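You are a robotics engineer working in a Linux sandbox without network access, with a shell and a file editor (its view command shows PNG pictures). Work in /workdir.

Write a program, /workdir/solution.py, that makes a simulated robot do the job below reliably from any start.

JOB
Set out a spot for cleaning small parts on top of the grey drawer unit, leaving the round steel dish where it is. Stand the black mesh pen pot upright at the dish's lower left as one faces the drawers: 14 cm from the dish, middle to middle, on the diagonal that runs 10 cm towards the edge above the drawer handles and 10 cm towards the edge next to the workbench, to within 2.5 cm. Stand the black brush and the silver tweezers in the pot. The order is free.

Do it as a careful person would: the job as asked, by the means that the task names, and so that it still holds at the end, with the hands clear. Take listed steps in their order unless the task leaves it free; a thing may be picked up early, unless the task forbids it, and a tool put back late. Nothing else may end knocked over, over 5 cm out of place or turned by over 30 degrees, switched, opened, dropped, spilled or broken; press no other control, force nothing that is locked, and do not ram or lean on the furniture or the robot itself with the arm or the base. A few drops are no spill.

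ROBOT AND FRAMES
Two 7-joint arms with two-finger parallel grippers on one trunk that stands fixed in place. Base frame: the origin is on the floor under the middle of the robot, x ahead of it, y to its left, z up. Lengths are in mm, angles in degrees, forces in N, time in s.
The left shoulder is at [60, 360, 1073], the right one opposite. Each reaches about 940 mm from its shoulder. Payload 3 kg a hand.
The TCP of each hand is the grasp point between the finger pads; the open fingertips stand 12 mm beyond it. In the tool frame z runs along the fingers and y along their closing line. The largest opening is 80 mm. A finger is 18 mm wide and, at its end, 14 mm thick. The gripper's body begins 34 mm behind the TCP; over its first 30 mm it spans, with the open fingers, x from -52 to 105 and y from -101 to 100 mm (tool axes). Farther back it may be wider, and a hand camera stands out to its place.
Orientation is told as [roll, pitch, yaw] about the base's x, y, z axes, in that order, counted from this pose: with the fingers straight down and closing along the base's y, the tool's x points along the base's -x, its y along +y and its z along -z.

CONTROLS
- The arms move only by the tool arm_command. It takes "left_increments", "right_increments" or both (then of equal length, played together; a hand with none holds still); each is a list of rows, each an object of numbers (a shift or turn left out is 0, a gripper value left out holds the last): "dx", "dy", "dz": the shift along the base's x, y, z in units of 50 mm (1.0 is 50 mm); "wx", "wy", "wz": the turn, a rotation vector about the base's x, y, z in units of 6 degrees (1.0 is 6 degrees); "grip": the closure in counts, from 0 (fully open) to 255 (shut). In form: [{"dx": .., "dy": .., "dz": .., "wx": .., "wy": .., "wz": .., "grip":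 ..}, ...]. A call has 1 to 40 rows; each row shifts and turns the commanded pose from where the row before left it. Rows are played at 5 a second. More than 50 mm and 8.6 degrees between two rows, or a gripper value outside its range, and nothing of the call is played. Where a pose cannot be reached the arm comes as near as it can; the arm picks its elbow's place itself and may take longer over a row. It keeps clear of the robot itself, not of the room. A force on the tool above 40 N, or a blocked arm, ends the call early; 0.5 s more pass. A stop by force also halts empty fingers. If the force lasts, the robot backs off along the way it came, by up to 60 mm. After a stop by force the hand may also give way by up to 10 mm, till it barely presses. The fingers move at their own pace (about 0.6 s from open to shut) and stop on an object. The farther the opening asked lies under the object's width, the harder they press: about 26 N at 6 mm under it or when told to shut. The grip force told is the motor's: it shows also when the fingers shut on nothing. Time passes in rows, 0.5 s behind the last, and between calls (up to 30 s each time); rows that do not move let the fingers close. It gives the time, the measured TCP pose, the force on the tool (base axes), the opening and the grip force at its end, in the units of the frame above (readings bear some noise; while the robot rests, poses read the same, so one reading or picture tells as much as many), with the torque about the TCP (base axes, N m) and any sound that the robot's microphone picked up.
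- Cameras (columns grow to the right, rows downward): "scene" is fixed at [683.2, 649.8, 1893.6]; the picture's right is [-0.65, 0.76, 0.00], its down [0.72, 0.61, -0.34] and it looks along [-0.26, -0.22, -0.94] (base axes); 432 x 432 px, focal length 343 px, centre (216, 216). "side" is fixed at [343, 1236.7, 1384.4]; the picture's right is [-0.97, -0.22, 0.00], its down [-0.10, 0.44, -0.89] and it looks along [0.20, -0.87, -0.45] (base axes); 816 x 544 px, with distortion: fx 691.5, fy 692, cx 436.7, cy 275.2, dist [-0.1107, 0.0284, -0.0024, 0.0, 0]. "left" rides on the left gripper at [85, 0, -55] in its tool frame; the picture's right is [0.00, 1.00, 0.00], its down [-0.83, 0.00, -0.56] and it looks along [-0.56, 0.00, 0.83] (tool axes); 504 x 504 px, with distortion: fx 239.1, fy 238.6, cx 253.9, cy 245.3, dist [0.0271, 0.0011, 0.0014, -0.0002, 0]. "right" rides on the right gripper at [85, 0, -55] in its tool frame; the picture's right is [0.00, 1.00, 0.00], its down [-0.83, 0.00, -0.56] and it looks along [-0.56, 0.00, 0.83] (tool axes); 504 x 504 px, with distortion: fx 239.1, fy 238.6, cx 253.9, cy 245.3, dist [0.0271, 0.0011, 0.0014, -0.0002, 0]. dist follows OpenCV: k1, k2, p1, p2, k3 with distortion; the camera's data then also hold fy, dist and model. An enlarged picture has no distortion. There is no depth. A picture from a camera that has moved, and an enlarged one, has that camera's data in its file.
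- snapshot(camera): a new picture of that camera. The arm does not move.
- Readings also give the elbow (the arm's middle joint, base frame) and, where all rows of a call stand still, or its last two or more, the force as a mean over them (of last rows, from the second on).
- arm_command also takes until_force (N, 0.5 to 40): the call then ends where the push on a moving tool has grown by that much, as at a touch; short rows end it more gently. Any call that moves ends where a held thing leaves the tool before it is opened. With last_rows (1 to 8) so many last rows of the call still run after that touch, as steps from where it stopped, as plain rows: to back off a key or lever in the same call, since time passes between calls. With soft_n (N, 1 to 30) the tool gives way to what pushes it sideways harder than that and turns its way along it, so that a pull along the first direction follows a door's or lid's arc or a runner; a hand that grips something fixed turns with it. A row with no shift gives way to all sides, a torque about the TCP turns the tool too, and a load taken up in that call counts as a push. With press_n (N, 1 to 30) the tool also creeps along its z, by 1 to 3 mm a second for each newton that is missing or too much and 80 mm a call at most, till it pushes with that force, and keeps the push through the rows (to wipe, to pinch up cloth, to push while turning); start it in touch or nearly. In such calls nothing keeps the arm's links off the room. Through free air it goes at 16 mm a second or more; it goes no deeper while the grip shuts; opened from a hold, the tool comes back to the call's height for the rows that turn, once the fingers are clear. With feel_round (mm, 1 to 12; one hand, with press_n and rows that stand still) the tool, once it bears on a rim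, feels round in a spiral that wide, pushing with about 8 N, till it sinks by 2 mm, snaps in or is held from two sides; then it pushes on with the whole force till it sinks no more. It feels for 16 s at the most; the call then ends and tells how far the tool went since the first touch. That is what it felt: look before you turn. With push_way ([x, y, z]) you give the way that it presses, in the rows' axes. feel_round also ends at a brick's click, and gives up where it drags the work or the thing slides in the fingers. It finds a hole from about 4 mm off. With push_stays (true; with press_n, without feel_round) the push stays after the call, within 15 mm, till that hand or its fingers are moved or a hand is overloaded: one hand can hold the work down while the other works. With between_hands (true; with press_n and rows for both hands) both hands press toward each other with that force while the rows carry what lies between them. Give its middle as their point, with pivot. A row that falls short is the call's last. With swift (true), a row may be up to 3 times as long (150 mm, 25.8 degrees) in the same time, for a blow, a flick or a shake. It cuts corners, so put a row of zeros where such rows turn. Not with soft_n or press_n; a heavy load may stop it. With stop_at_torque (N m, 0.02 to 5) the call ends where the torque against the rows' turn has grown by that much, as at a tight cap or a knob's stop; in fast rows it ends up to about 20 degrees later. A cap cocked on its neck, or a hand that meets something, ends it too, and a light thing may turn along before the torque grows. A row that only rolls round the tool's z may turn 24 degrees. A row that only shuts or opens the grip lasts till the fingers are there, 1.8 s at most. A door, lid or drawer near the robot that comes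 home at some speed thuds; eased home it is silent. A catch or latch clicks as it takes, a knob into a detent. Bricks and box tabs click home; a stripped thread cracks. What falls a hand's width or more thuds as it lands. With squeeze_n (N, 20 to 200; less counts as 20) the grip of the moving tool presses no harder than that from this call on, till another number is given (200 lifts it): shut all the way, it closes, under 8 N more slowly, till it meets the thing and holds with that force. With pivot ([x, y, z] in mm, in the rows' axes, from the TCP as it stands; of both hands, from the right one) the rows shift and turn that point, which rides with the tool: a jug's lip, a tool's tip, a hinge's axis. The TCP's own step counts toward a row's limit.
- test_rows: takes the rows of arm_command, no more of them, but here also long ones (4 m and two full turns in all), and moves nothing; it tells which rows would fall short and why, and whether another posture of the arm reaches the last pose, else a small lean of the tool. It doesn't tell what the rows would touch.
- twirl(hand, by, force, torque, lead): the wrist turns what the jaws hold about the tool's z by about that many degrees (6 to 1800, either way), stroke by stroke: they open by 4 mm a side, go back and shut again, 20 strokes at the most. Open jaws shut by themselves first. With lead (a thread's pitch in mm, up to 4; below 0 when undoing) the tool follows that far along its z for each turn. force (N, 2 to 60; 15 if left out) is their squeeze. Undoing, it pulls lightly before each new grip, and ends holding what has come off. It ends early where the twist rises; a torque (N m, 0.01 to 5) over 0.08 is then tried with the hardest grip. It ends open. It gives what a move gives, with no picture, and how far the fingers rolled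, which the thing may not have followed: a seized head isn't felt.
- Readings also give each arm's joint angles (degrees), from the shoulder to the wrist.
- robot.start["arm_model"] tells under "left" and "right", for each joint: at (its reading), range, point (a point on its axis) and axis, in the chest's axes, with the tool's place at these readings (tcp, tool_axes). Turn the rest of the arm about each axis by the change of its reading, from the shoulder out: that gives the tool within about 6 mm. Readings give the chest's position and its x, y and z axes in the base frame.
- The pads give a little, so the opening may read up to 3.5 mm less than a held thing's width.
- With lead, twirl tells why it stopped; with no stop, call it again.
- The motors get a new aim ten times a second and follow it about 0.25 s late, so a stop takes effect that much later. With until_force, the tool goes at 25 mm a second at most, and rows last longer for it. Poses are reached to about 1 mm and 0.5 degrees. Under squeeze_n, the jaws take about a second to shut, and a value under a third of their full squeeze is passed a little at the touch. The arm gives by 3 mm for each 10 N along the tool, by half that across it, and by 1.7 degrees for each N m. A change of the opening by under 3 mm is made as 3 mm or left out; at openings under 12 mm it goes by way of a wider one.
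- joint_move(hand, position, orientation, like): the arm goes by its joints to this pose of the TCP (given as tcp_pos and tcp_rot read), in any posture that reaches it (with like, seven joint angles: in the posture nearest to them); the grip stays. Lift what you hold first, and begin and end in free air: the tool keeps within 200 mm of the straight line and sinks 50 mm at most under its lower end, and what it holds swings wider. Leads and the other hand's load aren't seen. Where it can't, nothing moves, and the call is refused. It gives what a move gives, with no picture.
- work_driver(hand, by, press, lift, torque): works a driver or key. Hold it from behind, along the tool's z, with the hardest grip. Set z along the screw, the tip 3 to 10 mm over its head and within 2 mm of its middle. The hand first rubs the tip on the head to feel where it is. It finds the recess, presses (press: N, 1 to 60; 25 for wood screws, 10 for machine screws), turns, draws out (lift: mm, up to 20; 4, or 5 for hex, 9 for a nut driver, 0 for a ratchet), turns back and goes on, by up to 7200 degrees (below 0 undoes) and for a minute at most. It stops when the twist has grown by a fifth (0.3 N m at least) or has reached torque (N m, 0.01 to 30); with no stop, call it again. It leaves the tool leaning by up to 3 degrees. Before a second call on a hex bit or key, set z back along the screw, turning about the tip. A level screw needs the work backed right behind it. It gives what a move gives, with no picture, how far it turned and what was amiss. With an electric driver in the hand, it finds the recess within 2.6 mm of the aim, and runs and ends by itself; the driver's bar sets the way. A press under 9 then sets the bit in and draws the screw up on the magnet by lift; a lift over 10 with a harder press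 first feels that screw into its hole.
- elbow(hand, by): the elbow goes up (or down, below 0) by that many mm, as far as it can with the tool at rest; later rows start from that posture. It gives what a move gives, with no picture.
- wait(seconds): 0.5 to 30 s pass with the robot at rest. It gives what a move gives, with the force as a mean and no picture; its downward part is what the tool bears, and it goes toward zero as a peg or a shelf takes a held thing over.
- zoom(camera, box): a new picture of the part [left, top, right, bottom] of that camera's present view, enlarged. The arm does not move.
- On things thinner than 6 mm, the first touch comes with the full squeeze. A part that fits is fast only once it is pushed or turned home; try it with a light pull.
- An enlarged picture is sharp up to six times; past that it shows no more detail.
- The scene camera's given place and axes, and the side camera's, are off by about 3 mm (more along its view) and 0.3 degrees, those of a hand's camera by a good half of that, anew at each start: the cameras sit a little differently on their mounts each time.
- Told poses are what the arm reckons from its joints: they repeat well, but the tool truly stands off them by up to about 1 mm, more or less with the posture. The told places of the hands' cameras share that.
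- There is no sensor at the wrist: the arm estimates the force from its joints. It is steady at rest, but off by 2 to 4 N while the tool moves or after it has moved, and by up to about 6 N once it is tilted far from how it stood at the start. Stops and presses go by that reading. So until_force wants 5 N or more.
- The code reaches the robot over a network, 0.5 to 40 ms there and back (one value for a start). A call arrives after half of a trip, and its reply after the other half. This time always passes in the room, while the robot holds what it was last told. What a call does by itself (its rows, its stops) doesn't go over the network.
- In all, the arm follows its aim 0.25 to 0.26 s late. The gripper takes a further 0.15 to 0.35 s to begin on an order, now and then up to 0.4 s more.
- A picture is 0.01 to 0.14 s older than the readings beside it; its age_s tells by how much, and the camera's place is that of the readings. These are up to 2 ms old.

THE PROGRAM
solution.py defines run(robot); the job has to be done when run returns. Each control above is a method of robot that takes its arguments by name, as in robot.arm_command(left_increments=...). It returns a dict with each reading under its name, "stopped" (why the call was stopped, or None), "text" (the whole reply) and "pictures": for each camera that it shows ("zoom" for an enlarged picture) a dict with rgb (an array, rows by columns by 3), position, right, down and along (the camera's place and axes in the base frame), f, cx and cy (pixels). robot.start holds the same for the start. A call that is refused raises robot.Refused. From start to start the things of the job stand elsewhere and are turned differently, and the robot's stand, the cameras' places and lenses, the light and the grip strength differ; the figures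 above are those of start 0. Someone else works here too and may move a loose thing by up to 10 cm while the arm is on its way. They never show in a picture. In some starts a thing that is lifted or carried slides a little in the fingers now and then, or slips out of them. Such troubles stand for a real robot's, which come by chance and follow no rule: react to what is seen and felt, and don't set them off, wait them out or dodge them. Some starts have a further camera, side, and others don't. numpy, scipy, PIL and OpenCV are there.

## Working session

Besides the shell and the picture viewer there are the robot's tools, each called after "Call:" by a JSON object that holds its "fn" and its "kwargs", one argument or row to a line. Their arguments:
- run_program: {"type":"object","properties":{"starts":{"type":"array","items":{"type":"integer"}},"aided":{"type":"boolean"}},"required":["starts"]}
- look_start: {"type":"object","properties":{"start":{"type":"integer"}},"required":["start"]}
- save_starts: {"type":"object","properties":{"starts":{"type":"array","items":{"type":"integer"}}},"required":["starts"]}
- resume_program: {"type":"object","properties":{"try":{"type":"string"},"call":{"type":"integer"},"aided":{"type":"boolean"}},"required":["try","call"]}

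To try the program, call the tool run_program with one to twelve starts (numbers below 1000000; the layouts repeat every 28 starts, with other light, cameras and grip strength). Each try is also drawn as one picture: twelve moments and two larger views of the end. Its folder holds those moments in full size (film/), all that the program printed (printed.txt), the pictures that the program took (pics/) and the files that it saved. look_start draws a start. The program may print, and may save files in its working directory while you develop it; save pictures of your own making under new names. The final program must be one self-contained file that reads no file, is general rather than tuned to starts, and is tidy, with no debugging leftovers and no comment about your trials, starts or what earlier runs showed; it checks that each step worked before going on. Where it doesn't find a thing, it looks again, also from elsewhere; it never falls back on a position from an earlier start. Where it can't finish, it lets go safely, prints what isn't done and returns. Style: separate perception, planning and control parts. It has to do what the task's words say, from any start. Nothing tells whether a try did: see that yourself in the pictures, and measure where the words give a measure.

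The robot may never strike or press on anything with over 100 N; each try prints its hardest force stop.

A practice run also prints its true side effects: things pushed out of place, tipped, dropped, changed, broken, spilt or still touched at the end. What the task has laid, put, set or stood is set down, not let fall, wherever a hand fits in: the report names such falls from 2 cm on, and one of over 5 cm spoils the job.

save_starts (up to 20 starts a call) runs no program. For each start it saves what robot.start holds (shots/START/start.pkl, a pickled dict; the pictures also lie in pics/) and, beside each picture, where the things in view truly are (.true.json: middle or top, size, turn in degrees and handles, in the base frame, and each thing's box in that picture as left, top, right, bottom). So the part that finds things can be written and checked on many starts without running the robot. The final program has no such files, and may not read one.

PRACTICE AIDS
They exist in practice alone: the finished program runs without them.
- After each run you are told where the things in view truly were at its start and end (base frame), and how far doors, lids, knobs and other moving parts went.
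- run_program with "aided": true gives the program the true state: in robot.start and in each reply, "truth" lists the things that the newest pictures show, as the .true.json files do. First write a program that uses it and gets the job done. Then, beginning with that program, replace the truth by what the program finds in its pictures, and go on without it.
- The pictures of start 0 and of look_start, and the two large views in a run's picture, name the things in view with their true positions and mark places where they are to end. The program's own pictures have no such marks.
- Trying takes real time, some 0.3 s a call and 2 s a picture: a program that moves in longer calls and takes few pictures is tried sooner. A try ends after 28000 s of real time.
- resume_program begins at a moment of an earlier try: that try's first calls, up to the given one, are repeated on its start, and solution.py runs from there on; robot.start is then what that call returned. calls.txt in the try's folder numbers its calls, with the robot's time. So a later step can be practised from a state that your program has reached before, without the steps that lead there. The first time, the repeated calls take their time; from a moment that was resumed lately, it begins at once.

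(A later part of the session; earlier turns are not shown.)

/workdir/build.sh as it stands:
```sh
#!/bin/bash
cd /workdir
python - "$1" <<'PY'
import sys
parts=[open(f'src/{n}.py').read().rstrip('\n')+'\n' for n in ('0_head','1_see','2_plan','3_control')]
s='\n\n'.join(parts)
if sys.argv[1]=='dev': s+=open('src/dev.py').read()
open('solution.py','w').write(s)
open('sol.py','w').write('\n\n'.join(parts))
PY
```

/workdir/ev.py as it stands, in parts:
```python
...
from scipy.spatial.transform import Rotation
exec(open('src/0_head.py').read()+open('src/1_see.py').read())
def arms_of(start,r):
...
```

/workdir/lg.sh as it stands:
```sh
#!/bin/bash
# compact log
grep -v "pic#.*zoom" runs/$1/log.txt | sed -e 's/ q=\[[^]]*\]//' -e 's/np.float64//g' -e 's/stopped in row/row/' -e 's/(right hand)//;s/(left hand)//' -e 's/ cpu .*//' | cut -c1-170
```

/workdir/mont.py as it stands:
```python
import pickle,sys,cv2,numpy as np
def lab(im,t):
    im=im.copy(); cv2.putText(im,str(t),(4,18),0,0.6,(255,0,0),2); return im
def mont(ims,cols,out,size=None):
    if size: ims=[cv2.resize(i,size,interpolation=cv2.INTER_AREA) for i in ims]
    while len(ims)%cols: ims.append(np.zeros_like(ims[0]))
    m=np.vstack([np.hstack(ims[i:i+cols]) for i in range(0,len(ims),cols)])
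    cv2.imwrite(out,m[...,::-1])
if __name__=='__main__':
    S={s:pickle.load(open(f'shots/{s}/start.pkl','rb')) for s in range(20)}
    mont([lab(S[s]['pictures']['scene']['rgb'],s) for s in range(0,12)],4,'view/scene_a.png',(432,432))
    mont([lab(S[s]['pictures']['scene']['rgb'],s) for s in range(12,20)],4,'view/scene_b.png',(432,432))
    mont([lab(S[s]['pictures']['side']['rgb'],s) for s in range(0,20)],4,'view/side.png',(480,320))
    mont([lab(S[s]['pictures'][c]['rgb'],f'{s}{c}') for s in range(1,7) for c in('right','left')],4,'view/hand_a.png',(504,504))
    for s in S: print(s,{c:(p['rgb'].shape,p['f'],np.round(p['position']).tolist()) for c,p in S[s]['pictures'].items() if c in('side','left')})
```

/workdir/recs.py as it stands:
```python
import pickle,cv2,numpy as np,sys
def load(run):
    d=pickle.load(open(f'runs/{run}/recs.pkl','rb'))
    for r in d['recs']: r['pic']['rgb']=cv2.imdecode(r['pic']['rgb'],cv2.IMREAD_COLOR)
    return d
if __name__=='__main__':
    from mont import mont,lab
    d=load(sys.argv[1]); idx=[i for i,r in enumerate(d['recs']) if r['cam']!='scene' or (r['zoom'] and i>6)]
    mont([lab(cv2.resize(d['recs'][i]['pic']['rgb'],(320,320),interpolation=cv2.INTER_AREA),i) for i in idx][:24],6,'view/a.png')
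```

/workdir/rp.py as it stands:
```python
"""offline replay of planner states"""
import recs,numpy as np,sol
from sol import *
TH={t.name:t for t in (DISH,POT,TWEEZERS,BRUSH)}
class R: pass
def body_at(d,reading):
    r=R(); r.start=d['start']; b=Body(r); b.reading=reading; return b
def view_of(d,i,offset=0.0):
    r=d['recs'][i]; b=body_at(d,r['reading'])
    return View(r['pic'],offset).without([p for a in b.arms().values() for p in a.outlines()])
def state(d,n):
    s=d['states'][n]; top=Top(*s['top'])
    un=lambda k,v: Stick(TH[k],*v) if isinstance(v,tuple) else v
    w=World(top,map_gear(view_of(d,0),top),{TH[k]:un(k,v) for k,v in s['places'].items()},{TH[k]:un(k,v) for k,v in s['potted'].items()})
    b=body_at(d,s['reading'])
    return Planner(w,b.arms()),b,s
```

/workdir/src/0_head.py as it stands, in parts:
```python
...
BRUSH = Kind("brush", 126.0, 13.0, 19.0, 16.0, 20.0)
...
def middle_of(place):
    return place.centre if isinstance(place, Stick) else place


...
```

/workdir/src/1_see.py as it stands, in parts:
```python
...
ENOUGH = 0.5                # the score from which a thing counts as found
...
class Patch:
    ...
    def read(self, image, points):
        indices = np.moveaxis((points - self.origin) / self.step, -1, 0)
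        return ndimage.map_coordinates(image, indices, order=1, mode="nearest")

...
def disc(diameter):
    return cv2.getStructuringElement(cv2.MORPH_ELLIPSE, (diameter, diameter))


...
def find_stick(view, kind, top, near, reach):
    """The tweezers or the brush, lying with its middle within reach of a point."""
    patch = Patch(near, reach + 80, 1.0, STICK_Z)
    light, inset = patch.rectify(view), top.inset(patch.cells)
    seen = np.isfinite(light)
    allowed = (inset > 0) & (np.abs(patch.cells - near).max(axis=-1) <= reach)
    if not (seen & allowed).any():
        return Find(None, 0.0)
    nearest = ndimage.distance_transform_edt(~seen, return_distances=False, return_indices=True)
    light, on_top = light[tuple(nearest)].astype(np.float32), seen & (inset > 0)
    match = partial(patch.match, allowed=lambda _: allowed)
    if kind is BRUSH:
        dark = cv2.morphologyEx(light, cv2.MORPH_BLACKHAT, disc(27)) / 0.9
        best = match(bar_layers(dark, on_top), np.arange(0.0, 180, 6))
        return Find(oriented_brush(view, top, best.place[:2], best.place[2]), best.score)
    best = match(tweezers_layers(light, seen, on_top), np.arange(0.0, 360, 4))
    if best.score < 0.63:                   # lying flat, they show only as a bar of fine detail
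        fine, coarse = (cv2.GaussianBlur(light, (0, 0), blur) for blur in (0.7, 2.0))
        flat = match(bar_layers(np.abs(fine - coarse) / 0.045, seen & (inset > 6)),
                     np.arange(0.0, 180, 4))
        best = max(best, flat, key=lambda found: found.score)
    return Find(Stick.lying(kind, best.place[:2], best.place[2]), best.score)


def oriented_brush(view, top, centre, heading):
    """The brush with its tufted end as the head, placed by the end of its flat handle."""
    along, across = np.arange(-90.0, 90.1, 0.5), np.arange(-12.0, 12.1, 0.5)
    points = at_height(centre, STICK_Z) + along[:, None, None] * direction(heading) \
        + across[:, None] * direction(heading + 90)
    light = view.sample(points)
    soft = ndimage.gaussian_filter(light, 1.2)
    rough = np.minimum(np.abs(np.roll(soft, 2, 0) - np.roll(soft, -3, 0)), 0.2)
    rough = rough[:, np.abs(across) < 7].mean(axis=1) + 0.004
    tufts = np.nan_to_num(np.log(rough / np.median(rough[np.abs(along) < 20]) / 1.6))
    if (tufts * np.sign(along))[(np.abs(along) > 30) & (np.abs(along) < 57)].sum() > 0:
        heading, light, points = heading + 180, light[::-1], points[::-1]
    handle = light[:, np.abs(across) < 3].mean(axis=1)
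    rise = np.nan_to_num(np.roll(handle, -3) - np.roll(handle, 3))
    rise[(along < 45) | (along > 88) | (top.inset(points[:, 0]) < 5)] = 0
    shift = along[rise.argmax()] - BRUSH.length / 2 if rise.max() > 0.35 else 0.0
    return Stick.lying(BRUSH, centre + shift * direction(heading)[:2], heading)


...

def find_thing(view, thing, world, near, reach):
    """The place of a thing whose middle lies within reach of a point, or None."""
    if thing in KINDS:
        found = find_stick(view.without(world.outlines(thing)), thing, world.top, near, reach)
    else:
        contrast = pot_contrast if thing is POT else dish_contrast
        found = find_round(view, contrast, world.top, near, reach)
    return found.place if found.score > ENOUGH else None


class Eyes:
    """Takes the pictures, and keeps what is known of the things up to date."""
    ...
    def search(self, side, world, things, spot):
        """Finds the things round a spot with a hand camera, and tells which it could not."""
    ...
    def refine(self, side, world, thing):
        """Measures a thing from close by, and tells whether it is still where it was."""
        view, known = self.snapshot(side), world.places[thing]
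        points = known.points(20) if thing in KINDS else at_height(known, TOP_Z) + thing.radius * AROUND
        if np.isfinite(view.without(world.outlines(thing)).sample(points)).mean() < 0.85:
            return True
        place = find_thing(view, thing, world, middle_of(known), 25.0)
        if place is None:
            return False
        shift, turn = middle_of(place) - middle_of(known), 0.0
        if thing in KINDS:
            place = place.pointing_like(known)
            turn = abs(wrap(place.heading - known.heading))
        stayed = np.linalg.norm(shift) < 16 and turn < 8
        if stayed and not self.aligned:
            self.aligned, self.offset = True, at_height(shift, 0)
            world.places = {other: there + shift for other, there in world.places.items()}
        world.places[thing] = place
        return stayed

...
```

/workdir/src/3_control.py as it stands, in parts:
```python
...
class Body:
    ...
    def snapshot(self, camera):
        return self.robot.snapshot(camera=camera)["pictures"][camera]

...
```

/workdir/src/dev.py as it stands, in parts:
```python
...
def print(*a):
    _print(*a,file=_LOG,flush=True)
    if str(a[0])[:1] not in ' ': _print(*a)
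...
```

```bash
cd /workdir && cat > sb.py <<'EOF'
import sys,re,glob
for run in sys.argv[1:]:
    L=[l for l in open(f'runs/{run}/log.txt').read().split('\n')]
    print('==',run,' '.join(re.sub(r"[\[\]', ]+",'',l[6:]).replace('stand_in_pot','IN:').replace('lay_handier','LAY:').replace('rake_free','RAKE:')[:14] if 'STEP' in l else '!' for l in L if ('STEP' in l and 'survey' not in l) or l.startswith('Setback')))
    for i,l in enumerate(L):
        if l.startswith(('Setback','Not done','CRASH')):
            prev=[x for x in L[:i] if 'pic#' not in x][-2:]; pic=[x for x in L[:i] if 'pic#' in x][-1].split()[0]
            kind=re.search('brush|tweezers|pot',[x for x in L[:i] if 'STEP' in x and 'survey' not in x][-1].replace('in_pot',''))[0]
            last=[x for x in L[:i] if f'   {kind} near' in x and float(x[-4:])>0.5][-1]
            nxt=[x for x in L[i:] if f'   {kind} near' in x and float(x[-4:])>0.5][:1]
            t=[x for x in L[:i] if x.startswith(' t=')][-1]
            f=lambda x:x.split(':')[1].strip()
            print('  ',l[9:42],pic,re.search(r'pose=(\[.*?\])',t)[1],re.search(r'open=\S+',t)[0],'| was',f(last),'| now',[f(x) for x in nxt],'|',f(prev[-1]) if 'near' in prev[-1] else '')
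EOF
python sb.py 007_start{1,6,7,8,9,10,11,12}; grep -h TOUCH runs/007_*/log.txt | sed -e 's/ q=\[[^]]*\]//' | cut -c1-150
```

```text
== 007_start1 move_pot681.05 IN:tweezers ! IN:tweezers LAY:brush IN:brush
   the tweezers is no longer where i pic#21 [471.6, -159.5, 837.5, 134.8, -0.1, 35.0] open=36.2 | was c=[502.3, -190.4] h=-45.2 s=0.83 | now ['c=[597.1, -174.1] h=-71.8 s=0.81'] | c=[515.1, -258.6] h=135.0 s=0.22
== 007_start6 move_pot690.0- IN:tweezers ! LAY:brush IN:brush ! move_pot594.01 LAY:brush ! move_pot695.0- LAY:brush ! LAY:brush ! LAY:brush IN:brush
   the tweezers is not in the finger pic#23 [703.6, -48.2, 915.9, -0.1, 0.1, -37.2] open=0.0 | was c=[592.7, 143.5] h=-9.4 s=0.76 | now [] | 
   the right hand did not arrive (st pic#45 [710.4, -74.4, 1041.5, -2.8, 0.0, -35.8] open=0.0 | was c=[690.4, -354.6] h=31.6 s=0.86 | now ['c=[828.3, -94.9] h=172.9 s=0.65'] | 
   the right hand did not arrive (st pic#63 [516.2, -178.8, 859.2, 115.1, -0.2, 0.2] open=0.0 | was c=[826.4, -93.1] h=174.4 s=0.59 | now ['c=[538.8, -132.2] h=-106.4 s=0.66'] | 
   the brush is no longer where it w pic#78 [539.2, -130.0, 812.3, 73.7, -0.2, 0.0] open=35.9 | was c=[539.7, -129.7] h=-106.3 s=0.55 | now ['c=[538.3, -132.9] h=-105.9 s=0.68'] | c=[540.0, -129.7] h=-106.5 s=0.49
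   the brush is no longer where it w pic#84 [540.0, -130.2, 813.1, 73.8, 0.2, 0.2] open=35.9 | was c=[539.6, -129.9] h=-106.3 s=0.56 | now ['c=[538.2, -133.0] h=-105.9 s=0.68'] | c=[539.9, -129.7] h=-106.4 s=0.49
== 007_start7 move_pot549.0- LAY:tweezers IN:tweezers LAY:brush ! LAY:brush ! LAY:brush IN:brush ! IN:brush
   the brush is no longer where it w pic#41 [655.1, 69.8, 835.3, -130.0, 0.2, -0.2] open=35.8 | was c=[631.7, 41.5] h=49.9 s=0.87 | now ['c=[652.9, 68.7] h=50.3 s=0.88'] | c=[631.7, 41.5] h=49.9 s=0.87
   the brush is no longer where it w pic#47 [654.3, 69.8, 836.1, -130.1, 0.2, 0.1] open=35.8 | was c=[631.5, 42.5] h=49.8 s=0.87 | now ['c=[653.0, 68.8] h=50.3 s=0.88'] | c=[631.5, 42.5] h=49.8 s=0.87
   the brush is no longer where it w pic#59 [545.7, 131.2, 838.6, 150.4, 0.1, 34.9] open=36.0 | was c=[662.7, 111.0] h=-29.0 s=0.54 | now ['c=[680.0, 101.2] h=-30.2 s=0.85'] | c=[662.7, 111.0] h=-29.0 s=0.54
== 007_start8 move_pot678.01 IN:tweezers IN:brush
== 007_start9 move_pot615.02 IN:tweezers LAY:brush IN:brush ! IN:brush
   the brush is no longer where it w pic#46 [650.2, -306.8, 837.9, -150.4, 0.1, 40.0] open=36.1 | was c=[691.1, -283.6] h=29.9 s=0.83 | now ['c=[668.7, -234.4] h=30.6 s=0.87'] | c=[686.4, -316.5] h=30.4 s=0.10
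== 007_start10 move_pot604.0- IN:tweezers LAY:brush ! IN:brush
   the brush is no longer where it w pic#35 [724.0, 73.7, 835.6, 5.1, 0.1, 0.2] open=36.0 | was c=[674.7, 108.8] h=1.2 s=0.62 | now ['c=[644.7, 129.2] h=1.6 s=0.84'] | c=[674.7, 108.8] h=1.2 s=0.62
== 007_start11 move_pot800.04 IN:tweezers IN:brush
== 007_start12 move_pot645.04 IN:tweezers ! IN:tweezers ! LAY:tweezers ! LAY:tweezers IN:tweezers LAY:brush IN:brush ! IN:brush
   the right hand did not arrive (st pic#21 [435.3, -8.7, 919.4, 70.0, 0.1, 11.5] open=0.0 | was c=[320.9, -80.8] h=-97.9 s=0.82 | now ['c=[398.3, -52.8] h=-107.1 s=0.87'] | 
   the right hand did not arrive (st pic#30 [537.5, 22.9, 951.3, 58.6, -0.3, -1.3] open=0.0 | was c=[397.7, -47.6] h=-107.2 s=0.86 | now ['c=[507.6, 7.6] h=-118.4 s=0.87'] | 
   the left hand did not arrive (sto pic#39 [479.0, -94.9, 838.3, -89.8, -0.1, 0.1] open=0.0 | was c=[509.6, 11.1] h=-118.5 s=0.79 | now ['c=[534.1, -55.2] h=106.5 s=0.51'] | 
   the right hand did not arrive (st pic#76 [596.7, -327.6, 840.7, -120.3, 0.0, 35.0] open=0.0 | was c=[620.5, -286.0] h=60.1 s=0.88 | now ['c=[623.0, -286.5] h=60.6 s=0.86'] | 
 t=59.4 l n=21 UF pose=[604.3, -54.6, 918.7, -59.8, -0.2, -47.1] F=[1.5, -4.2, -0.5] open=2.0 STOP stopped in row 21 (left hand): TOUCH 
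 t=32.1 r n=8 UF pose=[715.5, -80.6, 881.3, 30.5, 0.0, -0.1] F=[-1.3, 0.4, 1.1] open=2.9 STOP stopped in row 8 (right hand): TOUCH 
 t=27.2 r n=8 UF pose=[568.2, -91.6, 894.8, 30.1, 0.0, 0.1] F=[-1.5, -0.2, 1.1] open=5.0 STOP stopped in row 4 (right hand): TOUCH 
 t=28.7 r n=7 UF pose=[567.8, -91.6, 894.8, 30.1, 0.0, 0.1] F=[-1.3, -0.4, 0.6] open=5.0 STOP stopped in row 5 (right hand): TOUCH 
 t=30.4 r n=7 UF pose=[568.0, -91.9, 894.8, 30.1, 0.0, 0.1] F=[-1.7, -0.8, 0.3] open=5.0 STOP stopped in row 6 (right hand): TOUCH 
 t=31.7 r n=7 UF pose=[634.9, -9.7, 894.7, 29.8, 0.1, 0.1] F=[-1.5, 1.5, -0.3] open=2.5 STOP stopped in row 4 (right hand): TOUCH 
 t=33.2 r n=7 UF pose=[634.2, -10.0, 894.7, 29.8, 0.1, 0.1] F=[-1.6, 1.4, 0.2] open=2.5 STOP stopped in row 5 (right hand): TOUCH 
 t=34.9 r n=7 UF pose=[635.1, -9.6, 894.7, 29.8, 0.1, 0.1] F=[-1.2, 0.7, -0.3] open=2.5 STOP stopped in row 6 (right hand): TOUCH 
 t=66.3 r n=21 UF pose=[615.1, 22.8, 917.8, 44.8, 0.2, -37.3] F=[-0.2, 1.2, -1.4] open=2.1 STOP stopped in row 21 (right hand): TOUCH 
```

```bash
cd /workdir && cat > sh2.py <<'EOF'
import sys,cv2,numpy as np,recs,functools
from mont import mont,lab
load=functools.cache(recs.load); ims=[]
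for a in sys.argv[1:]:
    if '_' in a: run=a; continue
    ims.append((f'{run[9:]}#{a}',load(run)['recs'][int(a)]['pic']['rgb']))
S=480 if len(ims)<=6 else 370
mont([lab(cv2.resize(im,(S,S),interpolation=cv2.INTER_AREA),n) for n,im in ims],min(len(ims),3 if len(ims)<=6 else 4),'view/a.png')
EOF
python sh2.py 007_start7 41 59 007_start6 78 63 007_start10 35 007_start12 45; ./lg.sh 007_start12 | grep -A22 "left hand did not" | grep -v "s=0.[0-3]" | cut -c1-130
```

```text
Setback: the left hand did not arrive (row 7 : the held thing left the tool; the commanded pose is now the measured one)
 t=113.9 l n=1  pose=[479.2, -94.6, 838.2, -89.8, -0.1, 0.1] F=[-0.2, -0.7, 0.8] open=24.0  
 t=114.8 l n=2  pose=[479.2, -94.2, 887.9, -89.8, -0.1, 0.1] F=[1.1, -3.2, -0.2] open=24.0  
 STEP survey []
 plans S14 8 [('l', 1.12), ('l', 1.2), ('l', 1.36), ('l', 1.44)] -> ([0], None)
 t=118.7 l n=16  pose=[330.4, 379.2, 1180.9, 0.2, -0.1, 0.2] F=[-1.1, -2.8, 0.1] open=24.0  
   dish near [648.0, -98.0] r30: [648.2, -98.9] s=0.80
   pot near [650.0, 42.0] r30: [649.8, 42.0] s=0.81
   mouth change 0
   brush near [871.0, -166.0] r30: c=[871.0, -165.8] h=156.1 s=0.83
   tweezers near [510.0, 11.0] r30: c=[534.1, -55.2] h=106.5 s=0.51
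   tweezers near [534.0, -55.0] r30: c=[536.4, -61.9] h=-73.4 s=0.81
 plans S15 0 [] -> None
 plans S16 4 [('r', 0.78), ('l', 0.86), ('l', 0.93), ('r', 0.96)] -> ([0], Pinch(along=(60.0), pitch=-15.0, flipped=False, opening
 STEP lay_handier ['tweezers', '']
 t=127.3 r n=18  pose=[537.4, -62.5, 890.2, 106.6, -0.1, -15.0] F=[-0.9, -0.1, 0.9] open=36.1  
  pic#45 right
   tweezers near [536.0, -62.0] r25: c=[534.2, -60.2] h=-73.3 s=0.80
 t=129.0 r n=3  pose=[533.4, -60.5, 836.4, 106.5, 0.0, -14.9] F=[0.2, -1.2, 1.0] open=36.1  
  pic#46 right
   tweezers near [534.0, -60.0] r25: c=[534.1, -59.9] h=-73.2 s=0.72
 t=132.3 r n=11 UF pose=[534.6, -59.2, 814.0, 107.0, 0.1, -14.9] F=[-0.8, -0.1, 1.7] open=36.1  
  pic#47 right
```

View /workdir/view/a.png

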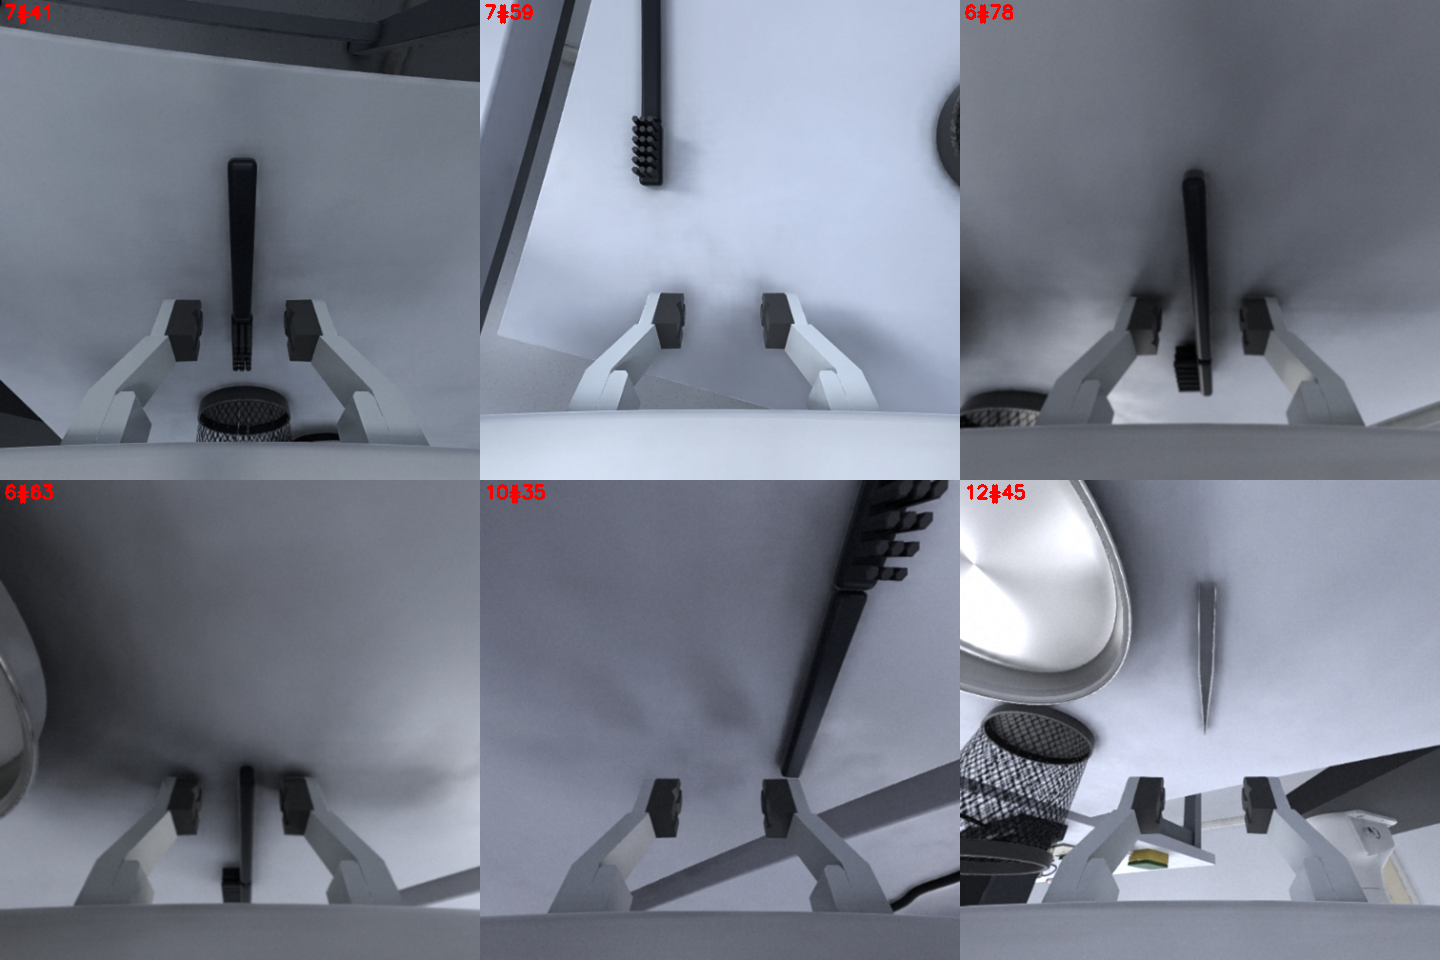

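```bash
cd /workdir && grep -n "^ t=" runs/007_start7/log.txt | head -9 | cut -c1-100; awk '$2>17 && $2<28' runs/007_start7/calls.txt | tr '\n' ';'; grep -h "brush near" runs/007_*/log.txt | awk '{print $NF}' | sort | uniq -c | awk '{printf "%s:%s ",$2,$1}'
cat > solution.py <<'EOF'
import numpy as np
def run(robot):
    def show(r,t): print(t,r['right_tcp_pos'],r['right_opening'],r['right_ft_force'],r['right_torque'])
    show(robot.start,'start')
    robot.snapshot(camera='right')
    for dz in (6,6,12,20):
        r=robot.arm_command(right_increments=[{'dz':dz/50}]); show(r,dz)
        robot.snapshot(camera='right')
    for i in range(3):
        r=robot.arm_command(right_increments=[{'dx':0.3,'dy':0.1}]*2); show(r,'carry')
    robot.snapshot(camera='right')
EOF
```

```text
3: t=3.9 l n=10  pose=[330.2, 380.2, 1179.4, -0.2, 0.1, 0.0] q=[1, -54, -4, 147, -3, 87, -1] F=[-1.7
5: t=6.4 r n=10  pose=[329.6, -380.5, 1178.7, -0.0, 0.0, 0.0] q=[1, -54, -3, 147, -3, 87, -1] F=[0.0
27: t=16.4 r n=11  pose=[424.8, -137.4, 958.1, 29.8, 0.0, 0.3] q=[17, -11, 15, 149, 4, 42, -1] F=[0.
30: t=17.3 r n=2  pose=[427.1, -137.6, 917.0, 30.3, -0.3, -0.3] q=[16, -5, 15, 150, 2, 34, 0] F=[-0.
33: t=21.5 r n=18 UF pose=[424.5, -139.6, 882.8, 30.0, 0.2, -0.1] q=[16, 0, 15, 152, 0, 28, 1] F=[0.
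36: t=22.6 r n=1  pose=[424.5, -139.6, 882.9, 30.0, 0.3, -0.1] q=[16, 0, 15, 152, 0, 28, 1] F=[-0.2,
40: t=23.8 r n=2  pose=[424.7, -139.7, 894.3, 30.0, 0.1, -0.1] q=[16, -2, 15, 152, 1, 30, 0] F=[-0.2
41: t=25.9 r n=8  pose=[567.6, -91.8, 895.9, 29.6, 0.1, 0.1] q=[16, 19, 12, 122, -6, 40, 2] F=[-1.5,
42: t=27.2 r n=8 UF pose=[568.2, -91.6, 894.8, 30.1, 0.0, 0.1] q=[16, 19, 12, 122, -6, 40, 2] F=[-1.
17 17.3 s arm_command;18 17.3 s snapshot;19 21.5 s arm_command;20 21.5 s snapshot;21 22.6 s arm_command;22 22.6 s zoom;23 22.9 s test_rows;24 23.8 s arm_command;25 25.9 s arm_command;26 27.2 s arm_command;s=0.00:2 s=0.01:2 s=0.09:1 s=0.10:4 s=0.11:18 s=0.12:12 s=0.13:4 s=0.14:8 s=0.15:3 s=0.18:4 s=0.19:2 s=0.20:3 s=0.21:15 s=0.22:4 s=0.24:4 s=0.25:2 s=0.26:1 s=0.27:1 s=0.28:2 s=0.30:2 s=0.35:1 s=0.41:1 s=0.47:1 s=0.49:2 s=0.54:1 s=0.55:2 s=0.56:1 s=0.57:1 s=0.59:1 s=0.61:1 s=0.62:1 s=0.63:1 s=0.64:1 s=0.65:5 s=0.66:2 s=0.67:3 s=0.68:5 s=0.69:1 s=0.76:1 s=0.79:3 s=0.80:2 s=0.81:5 s=0.82:6 s=0.83:13 s=0.84:9 s=0.85:19 s=0.86:20 s=0.87:7 s=0.88:10 s=0.89:4 s=0.90:1 
```

Call:
{"fn": "resume_program", "kwargs": {
  "try": "007_start7",
  "call": 23
}}

```text
start 7: the program ran to its end; ended at 28 s after 13 calls; force stops 0; side effects: pen pot is still touched; picture: runs/008_start7/film.png
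truly, at the start (base frame, mm): pen pot middle [409.0, -105.0, 849.0], turned -124.0 degrees; top of the drawer unit top [622.0, -141.0, 800.0], turned 135.0 degrees; antistatic brush middle [653.0, 68.0, 809.0], turned -130.0 degrees; tweezers middle [457.0, 51.0, 803.0], turned 63.0 degrees; extractor fan middle [724.0, 337.0, 896.0], turned to -0.0 degrees (shut 0.0, open 360.0); fume extractor middle [721.0, 339.0, 890.0], turned -135.0 degrees; extractor key middle [658.0, 321.0, 828.0], slid to -0.0 (shut 0.0, open 2.0); steel parts dish middle [551.0, -200.0, 815.0], turned 135.0 degrees; brass wool tip cleaner middle [730.0, 479.0, 814.0], turned 135.0 degrees; alcohol pad tin middle [541.0, 470.0, 809.0], turned -135.0 degrees; temperature dial middle [883.0, 417.0, 830.0], turned to 0.0 degrees (shut 0.0, open 250.0); solder reel middle [785.0, 516.0, 813.0], turned -155.0 degrees; soldering station middle [953.0, 391.0, 845.0], turned -135.0 degrees; station power key middle [911.0, 433.0, 824.0], slid to -0.0 (shut 0.0, open 2.0)
truly, at the end (base frame, mm): pen pot middle [496.0, -78.0, 890.0], turned -118.0 degrees; top of the drawer unit top [622.0, -141.0, 800.0], turned 135.0 degrees; antistatic brush middle [653.0, 68.0, 809.0], turned -130.0 degrees; tweezers middle [457.0, 51.0, 803.0], turned 63.0 degrees; steel parts dish middle [551.0, -200.0, 815.0], turned 135.0 degrees; top drawer middle [576.0, -95.0, 693.0], slid to 0.0 (shut 0.0, open 475.0); second drawer middle [576.0, -95.0, 569.0], slid to 0.0 (shut 0.0, open 475.0); sponge middle [460.0, 530.0, 816.0]; alcohol pad tin middle [541.0, 470.0, 809.0], turned -135.0 degrees
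truly, parts that move: extractor fan turns from 0 (shut) to 360 (open) degrees: -0 at the start, -0 to -0 on the way, -0 at the end; extractor key slides from 0 (shut) to 2 (open) mm: -0 at the start, -0 to -0 on the way, -0 at the end; temperature dial turns from 0 (shut) to 250 (open) degrees: 0 at the start, 0 to 0 on the way, 0 at the end; station power key slides from 0 (shut) to 2 (open) mm: -0 at the start, -0 to -0 on the way, -0 at the end; top drawer slides from 0 (shut) to 475 (open) mm: 0 at the start, 0 to 0 on the way, 0 at the end; second drawer slides from 0 (shut) to 475 (open) mm: 0 at the start, 0 to 0 on the way, 0 at the end
start [424.6, -139.4, 882.8] 5.0 [-0.2, -0.7, 0.7] [0.02, -0.09, 0.04]
6 [425.2, -139.7, 888.1] 5.0 [0.4, -0.3, -1.8] [-0.01, 0.16, -0.23]
6 [424.9, -139.6, 894.6] 5.0 [0.3, -0.3, -1.6] [-0.09, 0.06, -0.02]
12 [425.1, -140.0, 906.6] 5.5 [-3.3, 2.0, 1.3] [0.99, 0.3, -0.19]
20 [425.1, -140.3, 926.6] 5.0 [-0.9, -0.4, -1.3] [-0.05, 0.0, -0.19]
carry [455.1, -130.4, 927.1] 5.0 [0.1, -0.2, -1.5] [0.09, -0.09, -0.14]
carry [485.3, -119.6, 926.3] 5.0 [-0.6, -0.2, 0.1] [-0.17, -0.05, -0.31]
carry [515.3, -109.9, 926.5] 5.0 [-0.9, -1.1, -1.3] [0.07, -0.17, -0.1]
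```

```bash
cd /workdir && cat > ed.py <<'EOF'
def sub(path,pairs):
    s=open(path).read()
    for a,b in pairs:
        assert s.count(a)==1,(path,a,s.count(a))
        s=s.replace(a,b)
    open(path,'w').write(s)
EOF
python - <<'EOF'
from ed import sub
sub('src/1_see.py',[
('np.arange(-90.0, 90.1, 0.5)','np.arange(-110.0, 110.1, 0.5)'),
('(along > 88)','(along > 106)'),
('disc(27)) / 0.9','disc(27)) / 0.8'),
('def find_thing(view, thing, world, near, reach):','def find_thing(view, thing, world, near, reach, enough=ENOUGH):'),
('''    return found.place if found.score > ENOUGH else None


class Eyes''','''    return found.place if found.score > enough else None


class Eyes'''),
('middle_of(known), 25.0)','middle_of(known), 25.0, 0.75 * ENOUGH)'),
])
EOF
./build.sh dev; cat > t23.py <<'EOF'
from rp import *
for run,n,idx in (('007_start7',None,(40,41,46,47,48,49)),('007_start6',None,(61,62,63,76,77,78))):
    d=recs.load(run); P,b,s=state(d,2); w=P.world
    for i in idx:
        r=d['recs'][i]
        if r['cam']=='scene': continue
        near={'007_start7':[653,68.7],'007_start6':[827,-93] if i<70 else [539,-130]}[run]
        f=find_stick(view_of(d,i),BRUSH,w.top,np.array(near),25.); print(run,i,np.round(f.place.centre,1),round(f.place.heading,1),round(f.score,2))
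EOF
python t23.py
```

```text
007_start7 40 [654.5  69.7] 49.9 0.83
007_start7 41 [654.4  68.4] 49.9 0.86
007_start7 46 [653.8  69.3] 49.8 0.83
007_start7 47 [654.   69.1] 49.8 0.86
007_start6 61 [827.4 -93. ] 174.6 0.63
007_start6 62 [826.5 -93. ] 174.6 0.61
007_start6 63 [820.4 -92.2] -5.4 0.52
007_start6 76 [ 539.3 -129.2] -106.2 0.65
007_start6 77 [ 538.7 -129.3] -104.5 0.57
007_start6 78 [ 539.9 -129.9] -106.4 0.5
```

Call:
{"fn": "run_program", "kwargs": {
  "starts": [13,14,15,16,17,18,19]
}}

```text
start 13: the program ran to its end; ended at 156 s after 126 calls; force stops 0; side effects: none; picture: runs/009_start13/film.png
truly, at the start (base frame, mm): pen pot middle [466.0, -36.0, 849.0], turned 139.0 degrees; top of the drawer unit top [658.0, -106.0, 800.0], turned 135.0 degrees; antistatic brush middle [700.0, 169.0, 809.0], turned 129.0 degrees; tweezers middle [478.0, 110.0, 803.0], turned 66.0 degrees; steel parts dish middle [725.0, -104.0, 815.0], turned 135.0 degrees; extractor fan middle [759.0, 372.0, 896.0], turned to -0.0 degrees (shut 0.0, open 360.0); extractor key middle [693.0, 356.0, 828.0], slid to -0.0 (shut 0.0, open 2.0)
truly, at the end (base frame, mm): pen pot middle [728.0, 37.0, 849.0], turned 139.0 degrees; top of the drawer unit top [658.0, -106.0, 800.0], turned 135.0 degrees; antistatic brush middle [719.0, 38.0, 863.0], turned 92.0 degrees; tweezers middle [730.0, 37.0, 855.0], turned 136.0 degrees; sponge middle [495.0, 566.0, 816.0]
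truly, parts that move: extractor fan turns from 0 (shut) to 360 (open) degrees: -0 at the start, -0 to -0 on the way, -0 at the end; extractor key slides from 0 (shut) to 2 (open) mm: -0 at the start, -0 to -0 on the way, -0 at the end; top drawer slides from 0 (shut) to 475 (open) mm: 0 at the start, 0 to 0 on the way, 0 at the end; second drawer slides from 0 (shut) to 475 (open) mm: 0 at the start, 0 to 0 on the way, 0 at the end; temperature dial turns from 0 (shut) to 250 (open) degrees: 0 at the start, 0 to 0 on the way, 0 at the end; third drawer slides from 0 (shut) to 475 (open) mm: 0 at the start, 0 to 0 on the way, 0 at the end
Setback: the tweezers is no longer where it was

start 14: the program ran to its end; ended at 206 s after 165 calls; force stops 0; side effects: none; picture: runs/009_start14/film.png
truly, at the start (base frame, mm): pen pot middle [466.0, -200.0, 849.0], turned -56.0 degrees; top of the drawer unit top [693.0, -141.0, 800.0], turned 135.0 degrees; antistatic brush middle [821.0, -121.0, 809.0], turned 145.0 degrees; tweezers middle [467.0, -50.0, 803.0], turned 59.0 degrees; extractor key middle [728.0, 321.0, 828.0], slid to -0.0 (shut 0.0, open 2.0); fume extractor middle [792.0, 339.0, 890.0], turned -135.0 degrees
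truly, at the end (base frame, mm): pen pot middle [704.0, -132.0, 849.0], turned -53.0 degrees; top of the drawer unit top [693.0, -141.0, 800.0], turned 135.0 degrees; antistatic brush middle [697.0, -137.0, 863.0], turned 121.0 degrees; tweezers middle [712.0, -141.0, 859.0], turned 129.0 degrees; sponge middle [530.0, 530.0, 816.0]
truly, parts that move: extractor key slides from 0 (shut) to 2 (open) mm: -0 at the start, -0 to -0 on the way, -0 at the end; top drawer slides from 0 (shut) to 475 (open) mm: 0 at the start, 0 to 0 on the way, 0 at the end; second drawer slides from 0 (shut) to 475 (open) mm: 0 at the start, 0 to 0 on the way, 0 at the end; third drawer slides from 0 (shut) to 475 (open) mm: 0 at the start, 0 to 0 on the way, 0 at the end
Setback: the brush is no longer where it was

start 15: the program ran to its end; ended at 177 s after 138 calls; force stops 1, the hardest at 40 N; side effects: none; picture: runs/009_start15/film.png
truly, at the start (base frame, mm): pen pot middle [477.0, -156.0, 849.0], turned 117.0 degrees; top of the drawer unit top [658.0, -106.0, 800.0], turned 135.0 degrees; antistatic brush middle [771.0, 92.0, 809.0], turned 115.0 degrees; tweezers middle [435.0, 63.0, 803.0], turned -5.0 degrees; extractor fan middle [759.0, 372.0, 896.0], turned to -0.0 degrees (shut 0.0, open 360.0); fume extractor middle [757.0, 375.0, 890.0], turned -135.0 degrees; extractor key middle [693.0, 356.0, 828.0], slid to -0.0 (shut 0.0, open 2.0); steel parts dish middle [677.0, -94.0, 815.0], turned 135.0 degrees
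truly, at the end (base frame, mm): pen pot middle [678.0, 46.0, 849.0], turned 112.0 degrees; top of the drawer unit top [658.0, -106.0, 800.0], turned 135.0 degrees; antistatic brush middle [697.0, 50.0, 867.0], turned 113.0 degrees; tweezers middle [685.0, 57.0, 859.0], turned -118.0 degrees; sponge middle [495.0, 566.0, 816.0]
truly, parts that move: extractor fan turns from 0 (shut) to 360 (open) degrees: -0 at the start, -0 to -0 on the way, -0 at the end; extractor key slides from 0 (shut) to 2 (open) mm: -0 at the start, -0 to -0 on the way, -0 at the end; top drawer slides from 0 (shut) to 475 (open) mm: 0 at the start, 0 to 0 on the way, 0 at the end; second drawer slides from 0 (shut) to 475 (open) mm: 0 at the start, 0 to 0 on the way, 0 at the end; third drawer slides from 0 (shut) to 475 (open) mm: 0 at the start, 0 to 0 on the way, 0 at the end

start 16: the program ran to its end; ended at 152 s after 115 calls; force stops 0; side effects: none; picture: runs/009_start16/film.png
truly, at the start (base frame, mm): pen pot middle [394.0, -42.0, 849.0], turned -65.0 degrees; top of the drawer unit top [622.0, -141.0, 800.0], turned 135.0 degrees; antistatic brush middle [771.0, -192.0, 809.0], turned -23.0 degrees; tweezers middle [329.0, -147.0, 803.0], turned -48.0 degrees; extractor fan middle [724.0, 337.0, 896.0], turned to -0.0 degrees (shut 0.0, open 360.0); fume extractor middle [721.0, 339.0, 890.0], turned -135.0 degrees; steel parts dish middle [637.0, -262.0, 815.0], turned 135.0 degrees; extractor key middle [658.0, 321.0, 828.0], slid to -0.0 (shut 0.0, open 2.0)
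truly, at the end (base frame, mm): pen pot middle [645.0, -125.0, 849.0], turned -66.0 degrees; top of the drawer unit top [622.0, -141.0, 800.0], turned 135.0 degrees; antistatic brush middle [635.0, -128.0, 863.0], turned -76.0 degrees; tweezers middle [645.0, -123.0, 854.0], turned -97.0 degrees; sponge middle [460.0, 530.0, 816.0]; alcohol pad tin middle [541.0, 470.0, 809.0], turned -135.0 degrees
truly, parts that move: extractor fan turns from 0 (shut) to 360 (open) degrees: -0 at the start, -0 to -0 on the way, -0 at the end; extractor key slides from 0 (shut) to 2 (open) mm: -0 at the start, -0 to -0 on the way, -0 at the end; top drawer slides from 0 (shut) to 475 (open) mm: 0 at the start, 0 to 0 on the way, 0 at the end; second drawer slides from 0 (shut) to 475 (open) mm: 0 at the start, 0 to 0 on the way, 0 at the end; third drawer slides from 0 (shut) to 475 (open) mm: 0 at the start, 0 to 0 on the way, 0 at the end

start 17: the program ran to its end; ended at 137 s after 112 calls; force stops 0; side effects: none; picture: runs/009_start17/film.png
truly, at the start (base frame, mm): pen pot middle [494.0, 99.0, 849.0], turned 36.0 degrees; top of the drawer unit top [693.0, -71.0, 800.0], turned 135.0 degrees; antistatic brush middle [831.0, -181.0, 809.0], turned -153.0 degrees; tweezers middle [529.0, -41.0, 803.0], turned 16.0 degrees; extractor key middle [728.0, 392.0, 828.0], slid to -0.0 (shut 0.0, open 2.0); fume extractor middle [792.0, 410.0, 890.0], turned -135.0 degrees; steel parts dish middle [699.0, -80.0, 815.0], turned 135.0 degrees; alcohol pad tin middle [612.0, 541.0, 809.0], turned -135.0 degrees
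truly, at the end (base frame, mm): pen pot middle [702.0, 64.0, 849.0], turned 38.0 degrees; top of the drawer unit top [693.0, -71.0, 800.0], turned 135.0 degrees; antistatic brush middle [685.0, 65.0, 867.0], turned 107.0 degrees; tweezers middle [699.0, 65.0, 855.0], turned -59.0 degrees
truly, parts that move: extractor key slides from 0 (shut) to 2 (open) mm: -0 at the start, -0 to -0 on the way, -0 at the end; top drawer slides from 0 (shut) to 475 (open) mm: 0 at the start, 0 to 0 on the way, 0 at the end; extractor fan turns from 0 (shut) to 360 (open) degrees: -0 at the start, -0 to -0 on the way, -0 at the end; second drawer slides from 0 (shut) to 475 (open) mm: 0 at the start, 0 to 0 on the way, 0 at the end; third drawer slides from 0 (shut) to 475 (open) mm: 0 at the start, 0 to 0 on the way, 0 at the end
Setback: the left hand did not arrive (stopped in row 27 (left hand): the held thing left the tool; the commanded pose is now the measured one)

start 18: the program ran to its end; ended at 120 s after 97 calls; force stops 0; side effects: none; picture: runs/009_start18/film.png
truly, at the start (base frame, mm): pen pot middle [351.0, -175.0, 849.0], turned -171.0 degrees; top of the drawer unit top [622.0, -141.0, 800.0], turned 135.0 degrees; antistatic brush middle [793.0, -101.0, 809.0], turned 99.0 degrees; tweezers middle [518.0, -6.0, 803.0], turned 29.0 degrees; steel parts dish middle [598.0, -269.0, 815.0], turned 135.0 degrees; extractor fan middle [724.0, 337.0, 896.0], turned to -0.0 degrees (shut 0.0, open 360.0); extractor key middle [658.0, 321.0, 828.0], slid to -0.0 (shut 0.0, open 2.0); fume extractor middle [721.0, 339.0, 890.0], turned -135.0 degrees
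truly, at the end (base frame, mm): pen pot middle [601.0, -126.0, 849.0], turned -172.0 degrees; top of the drawer unit top [622.0, -141.0, 800.0], turned 135.0 degrees; antistatic brush middle [594.0, -112.0, 864.0], turned 25.0 degrees; tweezers middle [603.0, -128.0, 855.0], turned 98.0 degrees; sponge middle [460.0, 530.0, 816.0]; alcohol pad tin middle [541.0, 470.0, 809.0], turned -135.0 degrees
truly, parts that move: extractor fan turns from 0 (shut) to 360 (open) degrees: -0 at the start, -0 to -0 on the way, -0 at the end; extractor key slides from 0 (shut) to 2 (open) mm: -0 at the start, -0 to -0 on the way, -0 at the end; top drawer slides from 0 (shut) to 475 (open) mm: 0 at the start, 0 to 0 on the way, 0 at the end; second drawer slides from 0 (shut) to 475 (open) mm: 0 at the start, 0 to 0 on the way, 0 at the end; third drawer slides from 0 (shut) to 475 (open) mm: 0 at the start, 0 to 0 on the way, 0 at the end

start 19: the program ran to its end; ended at 251 s after 191 calls; force stops 0; side effects: none; picture: runs/009_start19/film.png
truly, at the start (base frame, mm): pen pot middle [346.0, -78.0, 849.0], turned -143.0 degrees; top of the drawer unit top [658.0, -106.0, 800.0], turned 135.0 degrees; antistatic brush middle [852.0, -100.0, 809.0], turned -53.0 degrees; tweezers middle [441.0, -33.0, 803.0], turned -28.0 degrees; extractor fan middle [759.0, 372.0, 896.0], turned to -0.0 degrees (shut 0.0, open 360.0); steel parts dish middle [677.0, -92.0, 815.0], turned 135.0 degrees; fume extractor middle [757.0, 375.0, 890.0], turned -135.0 degrees; extractor key middle [693.0, 356.0, 828.0], slid to -0.0 (shut 0.0, open 2.0)
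truly, at the end (base frame, mm): pen pot middle [681.0, 49.0, 849.0], turned -146.0 degrees; top of the drawer unit top [658.0, -106.0, 800.0], turned 135.0 degrees; antistatic brush middle [695.0, 55.0, 866.0], turned 83.0 degrees; tweezers middle [684.0, 63.0, 860.0], turned -110.0 degrees; sponge middle [495.0, 566.0, 816.0]
truly, parts that move: extractor fan turns from 0 (shut) to 360 (open) degrees: -0 at the start, -0 to -0 on the way, -0 at the end; extractor key slides from 0 (shut) to 2 (open) mm: -0 at the start, -0 to -0 on the way, -0 at the end; top drawer slides from 0 (shut) to 475 (open) mm: 0 at the start, 0 to 0 on the way, 0 at the end; second drawer slides from 0 (shut) to 475 (open) mm: 0 at the start, 0 to 0 on the way, 0 at the end; third drawer slides from 0 (shut) to 475 (open) mm: 0 at the start, 0 to 0 on the way, 0 at the end
Setback: the left hand did not arrive (stopped in row 5 (left hand): the held thing left the tool; the commanded pose is now the measured one)
Setback: the left hand did not arrive (stopped in row 5 (left hand): the held thing left the tool; the commanded pose is now the measured one)
Setback: the right hand did not arrive (stopped in row 17 (right hand): the held thing left the tool; the commanded pose is now the measured one)
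Setback: the right hand did not arrive (stopped in row 3 (right hand): the held thing left the tool; the commanded pose is now the measured one)
```

```bash
cd /workdir && python sb.py 009_start{13,14,15,16,17,18,19} | cut -c1-210; grep -n -B7 -A4 "STOP" runs/009_start15/log.txt | grep -v "pic#\|near" | cut -c1-260
```

```text
== 009_start13 move_pot719.03 IN:tweezers ! IN:tweezers LAY:brush IN:brush
   the tweezers is no longer where i pic#19 [462.7, 72.2, 837.9, -113.6, 0.2, 35.1] open=36.2 | was c=[479.7, 112.1] h=66.4 s=0.83 | now ['c=[566.9, 138.3] h=80.4 s=0.81'] | c=[481.4, 142.9] h=44.7 s=0.26
== 009_start14 move_pot707.0- IN:tweezers LAY:brush ! move_pot622.0- LAY:brush move_pot703.0- IN:brush
   the brush is no longer where it w pic#37 [844.8, -138.3, 836.2, -34.4, 0.0, -14.9] open=36.8 | was c=[846.0, -78.7] h=-34.0 s=0.61 | now ['c=[841.3, -78.2] h=-35.1 s=0.79'] | c=[846.0, -78.7] h=-34.0 s=0.61
== 009_start15 LAY:brush LAY:brush move_pot676.04 IN:tweezers IN:brush
== 009_start16 move_pot637.0- IN:tweezers LAY:brush IN:brush
== 009_start17 move_pot698.06 IN:tweezers ! LAY:brush IN:brush
   the left hand did not arrive (sto pic#21 [713.2, 55.6, 1022.6, -45.1, 0.0, -36.9] open=0.0 | was c=[526.9, -42.7] h=16.3 s=0.86 | now [] | 
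== 009_start18 move_pot598.0- IN:tweezers IN:brush
== 009_start19 move_pot684.05 IN:tweezers RAKE:brush LAY:brush ! LAY:brush ! LAY:brush ! IN:brush ! IN:brush
   the left hand did not arrive (sto pic#45 [796.6, 13.8, 957.5, 135.9, 0.1, 15.2] open=0.0 | was c=[833.3, -21.1] h=135.7 s=0.86 | now ['c=[820.6, -12.2] h=136.3 s=0.77'] | 
   the left hand did not arrive (sto pic#52 [740.6, -55.2, 859.2, 131.8, -0.3, 15.0] open=0.0 | was c=[822.4, -12.4] h=135.5 s=0.87 | now ['c=[783.9, -43.3] h=134.1 s=0.78'] | 
   the right hand did not arrive (st pic#59 [727.6, -194.9, 860.3, 48.2, -0.2, 14.8] open=0.0 | was c=[784.3, -45.5] h=133.9 s=0.82 | now ['c=[731.9, -179.5] h=56.2 s=0.82'] | 
   the right hand did not arrive (st pic#70 [705.8, -216.6, 840.8, -122.8, 0.1, 40.1] open=0.0 | was c=[731.8, -178.7] h=57.2 s=0.88 | now ['c=[731.7, -179.2] h=57.8 s=0.82'] | 
30- t=18.2 l n=3  pose=[771.4, 92.1, 835.3, -64.1, 0.0, -0.2] q=[21, 55, 0, 68, 0, 56, -44] F=[-0.1, -0.4, -1.2] open=36.2  
33- t=21.3 l n=12 UF pose=[771.1, 91.3, 812.4, -64.6, 0.0, -0.2] q=[21, 57, 0, 68, 0, 54, -44] F=[-0.5, 1.2, 0.9] open=36.2  
36: t=22.3 l n=1  pose=[770.9, 91.5, 812.5, -64.5, 0.1, -0.1] q=[21, 57, 0, 68, 0, 55, -44] F=[-0.3, 0.1, -0.9] open=31.2 STOP stopped in row 1 (left hand): the force on the tool passed its limit at 40 N (the readings are from after the stop) 
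37- plans S3 95 [('l', 0.92), ('l', 0.96), ('l', 0.98), ('l', 1.05)] -> ([0], None) cpu 9.7
38- t=24.1 l n=3  pose=[771.3, 91.2, 837.3, -64.6, 0.1, -0.1] q=[21, 55, 0, 68, 0, 56, -44] F=[0.9, 0.7, -2.3] open=31.2  
39- t=27.8 l n=16  pose=[620.9, 137.1, 825.4, -0.2, -0.1, -0.4] q=[32, 31, -10, 116, 10, 34, 15] F=[-0.5, 0.0, -0.3] open=31.2  
40- t=29.7 l n=7 UF pose=[621.8, 137.6, 812.9, -0.2, -0.1, 0.1] q=[32, 33, -10, 115, 10, 34, 15] F=[0.0, 1.1, -1.6] open=31.2  
--
102- t=74.2 r n=1  pose=[497.8, -189.4, 882.2, 30.1, 0.0, -0.2] q=[15, 6, 6, 144, -1, 30, -8] F=[-0.5, 0.0, 1.7] open=4.8  
105- plans S9 6 [('r', 0.37), ('r', 0.48), ('r', 0.49), ('r', 0.61)] -> ([0], None) cpu 16.7
106- t=75.3 r n=1  pose=[498.4, -189.0, 895.3, 30.0, 0.1, 0.2] q=[15, 4, 7, 143, -1, 33, -8] F=[0.1, 0.8, 1.7] open=4.4  
107- t=78.6 r n=14  pose=[695.0, 13.5, 895.4, 29.9, -0.2, 0.1] q=[25, 45, 8, 78, -7, 58, 4] F=[-3.3, -1.1, 6.3] open=4.4  
108: t=79.9 r n=8 UF pose=[696.2, 14.4, 895.2, 29.9, -0.2, -0.1] q=[25, 45, 8, 78, -7, 58, 4] F=[-2.4, 0.5, 2.1] open=4.4 STOP stopped in row 4 (right hand): TOUCH 
109: t=81.4 r n=8 UF pose=[695.9, 13.7, 895.2, 29.9, -0.2, -0.1] q=[25, 45, 8, 78, -7, 58, 4] F=[-2.2, -0.8, 2.0] open=4.4 STOP stopped in row 5 (right hand): TOUCH 
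110: t=83.3 r n=8 UF pose=[696.2, 13.9, 895.2, 30.3, 0.1, -0.1] q=[24, 45, 8, 78, -7, 58, 4] F=[-2.3, -0.8, 1.6] open=4.4 STOP stopped in row 7 (right hand): TOUCH 
111- t=84.2 r n=1  pose=[695.4, 13.8, 895.2, 30.3, 0.1, -0.1] q=[24, 45, 8, 78, -7, 58, 4] F=[-1.7, 0.5, 0.8] open=24.4  
112- t=85.3 r n=3  pose=[695.5, 14.3, 964.6, 30.3, 0.1, -0.1] q=[24, 40, 9, 75, -6, 65, 3] F=[0.3, -0.1, 0.4] open=24.4  
113- STEP survey []
114- plans S10 8 [('r', 0.26), ('r', 0.32), ('r', 0.73), ('r', 0.8)] -> ([0], None) cpu 16.8
```

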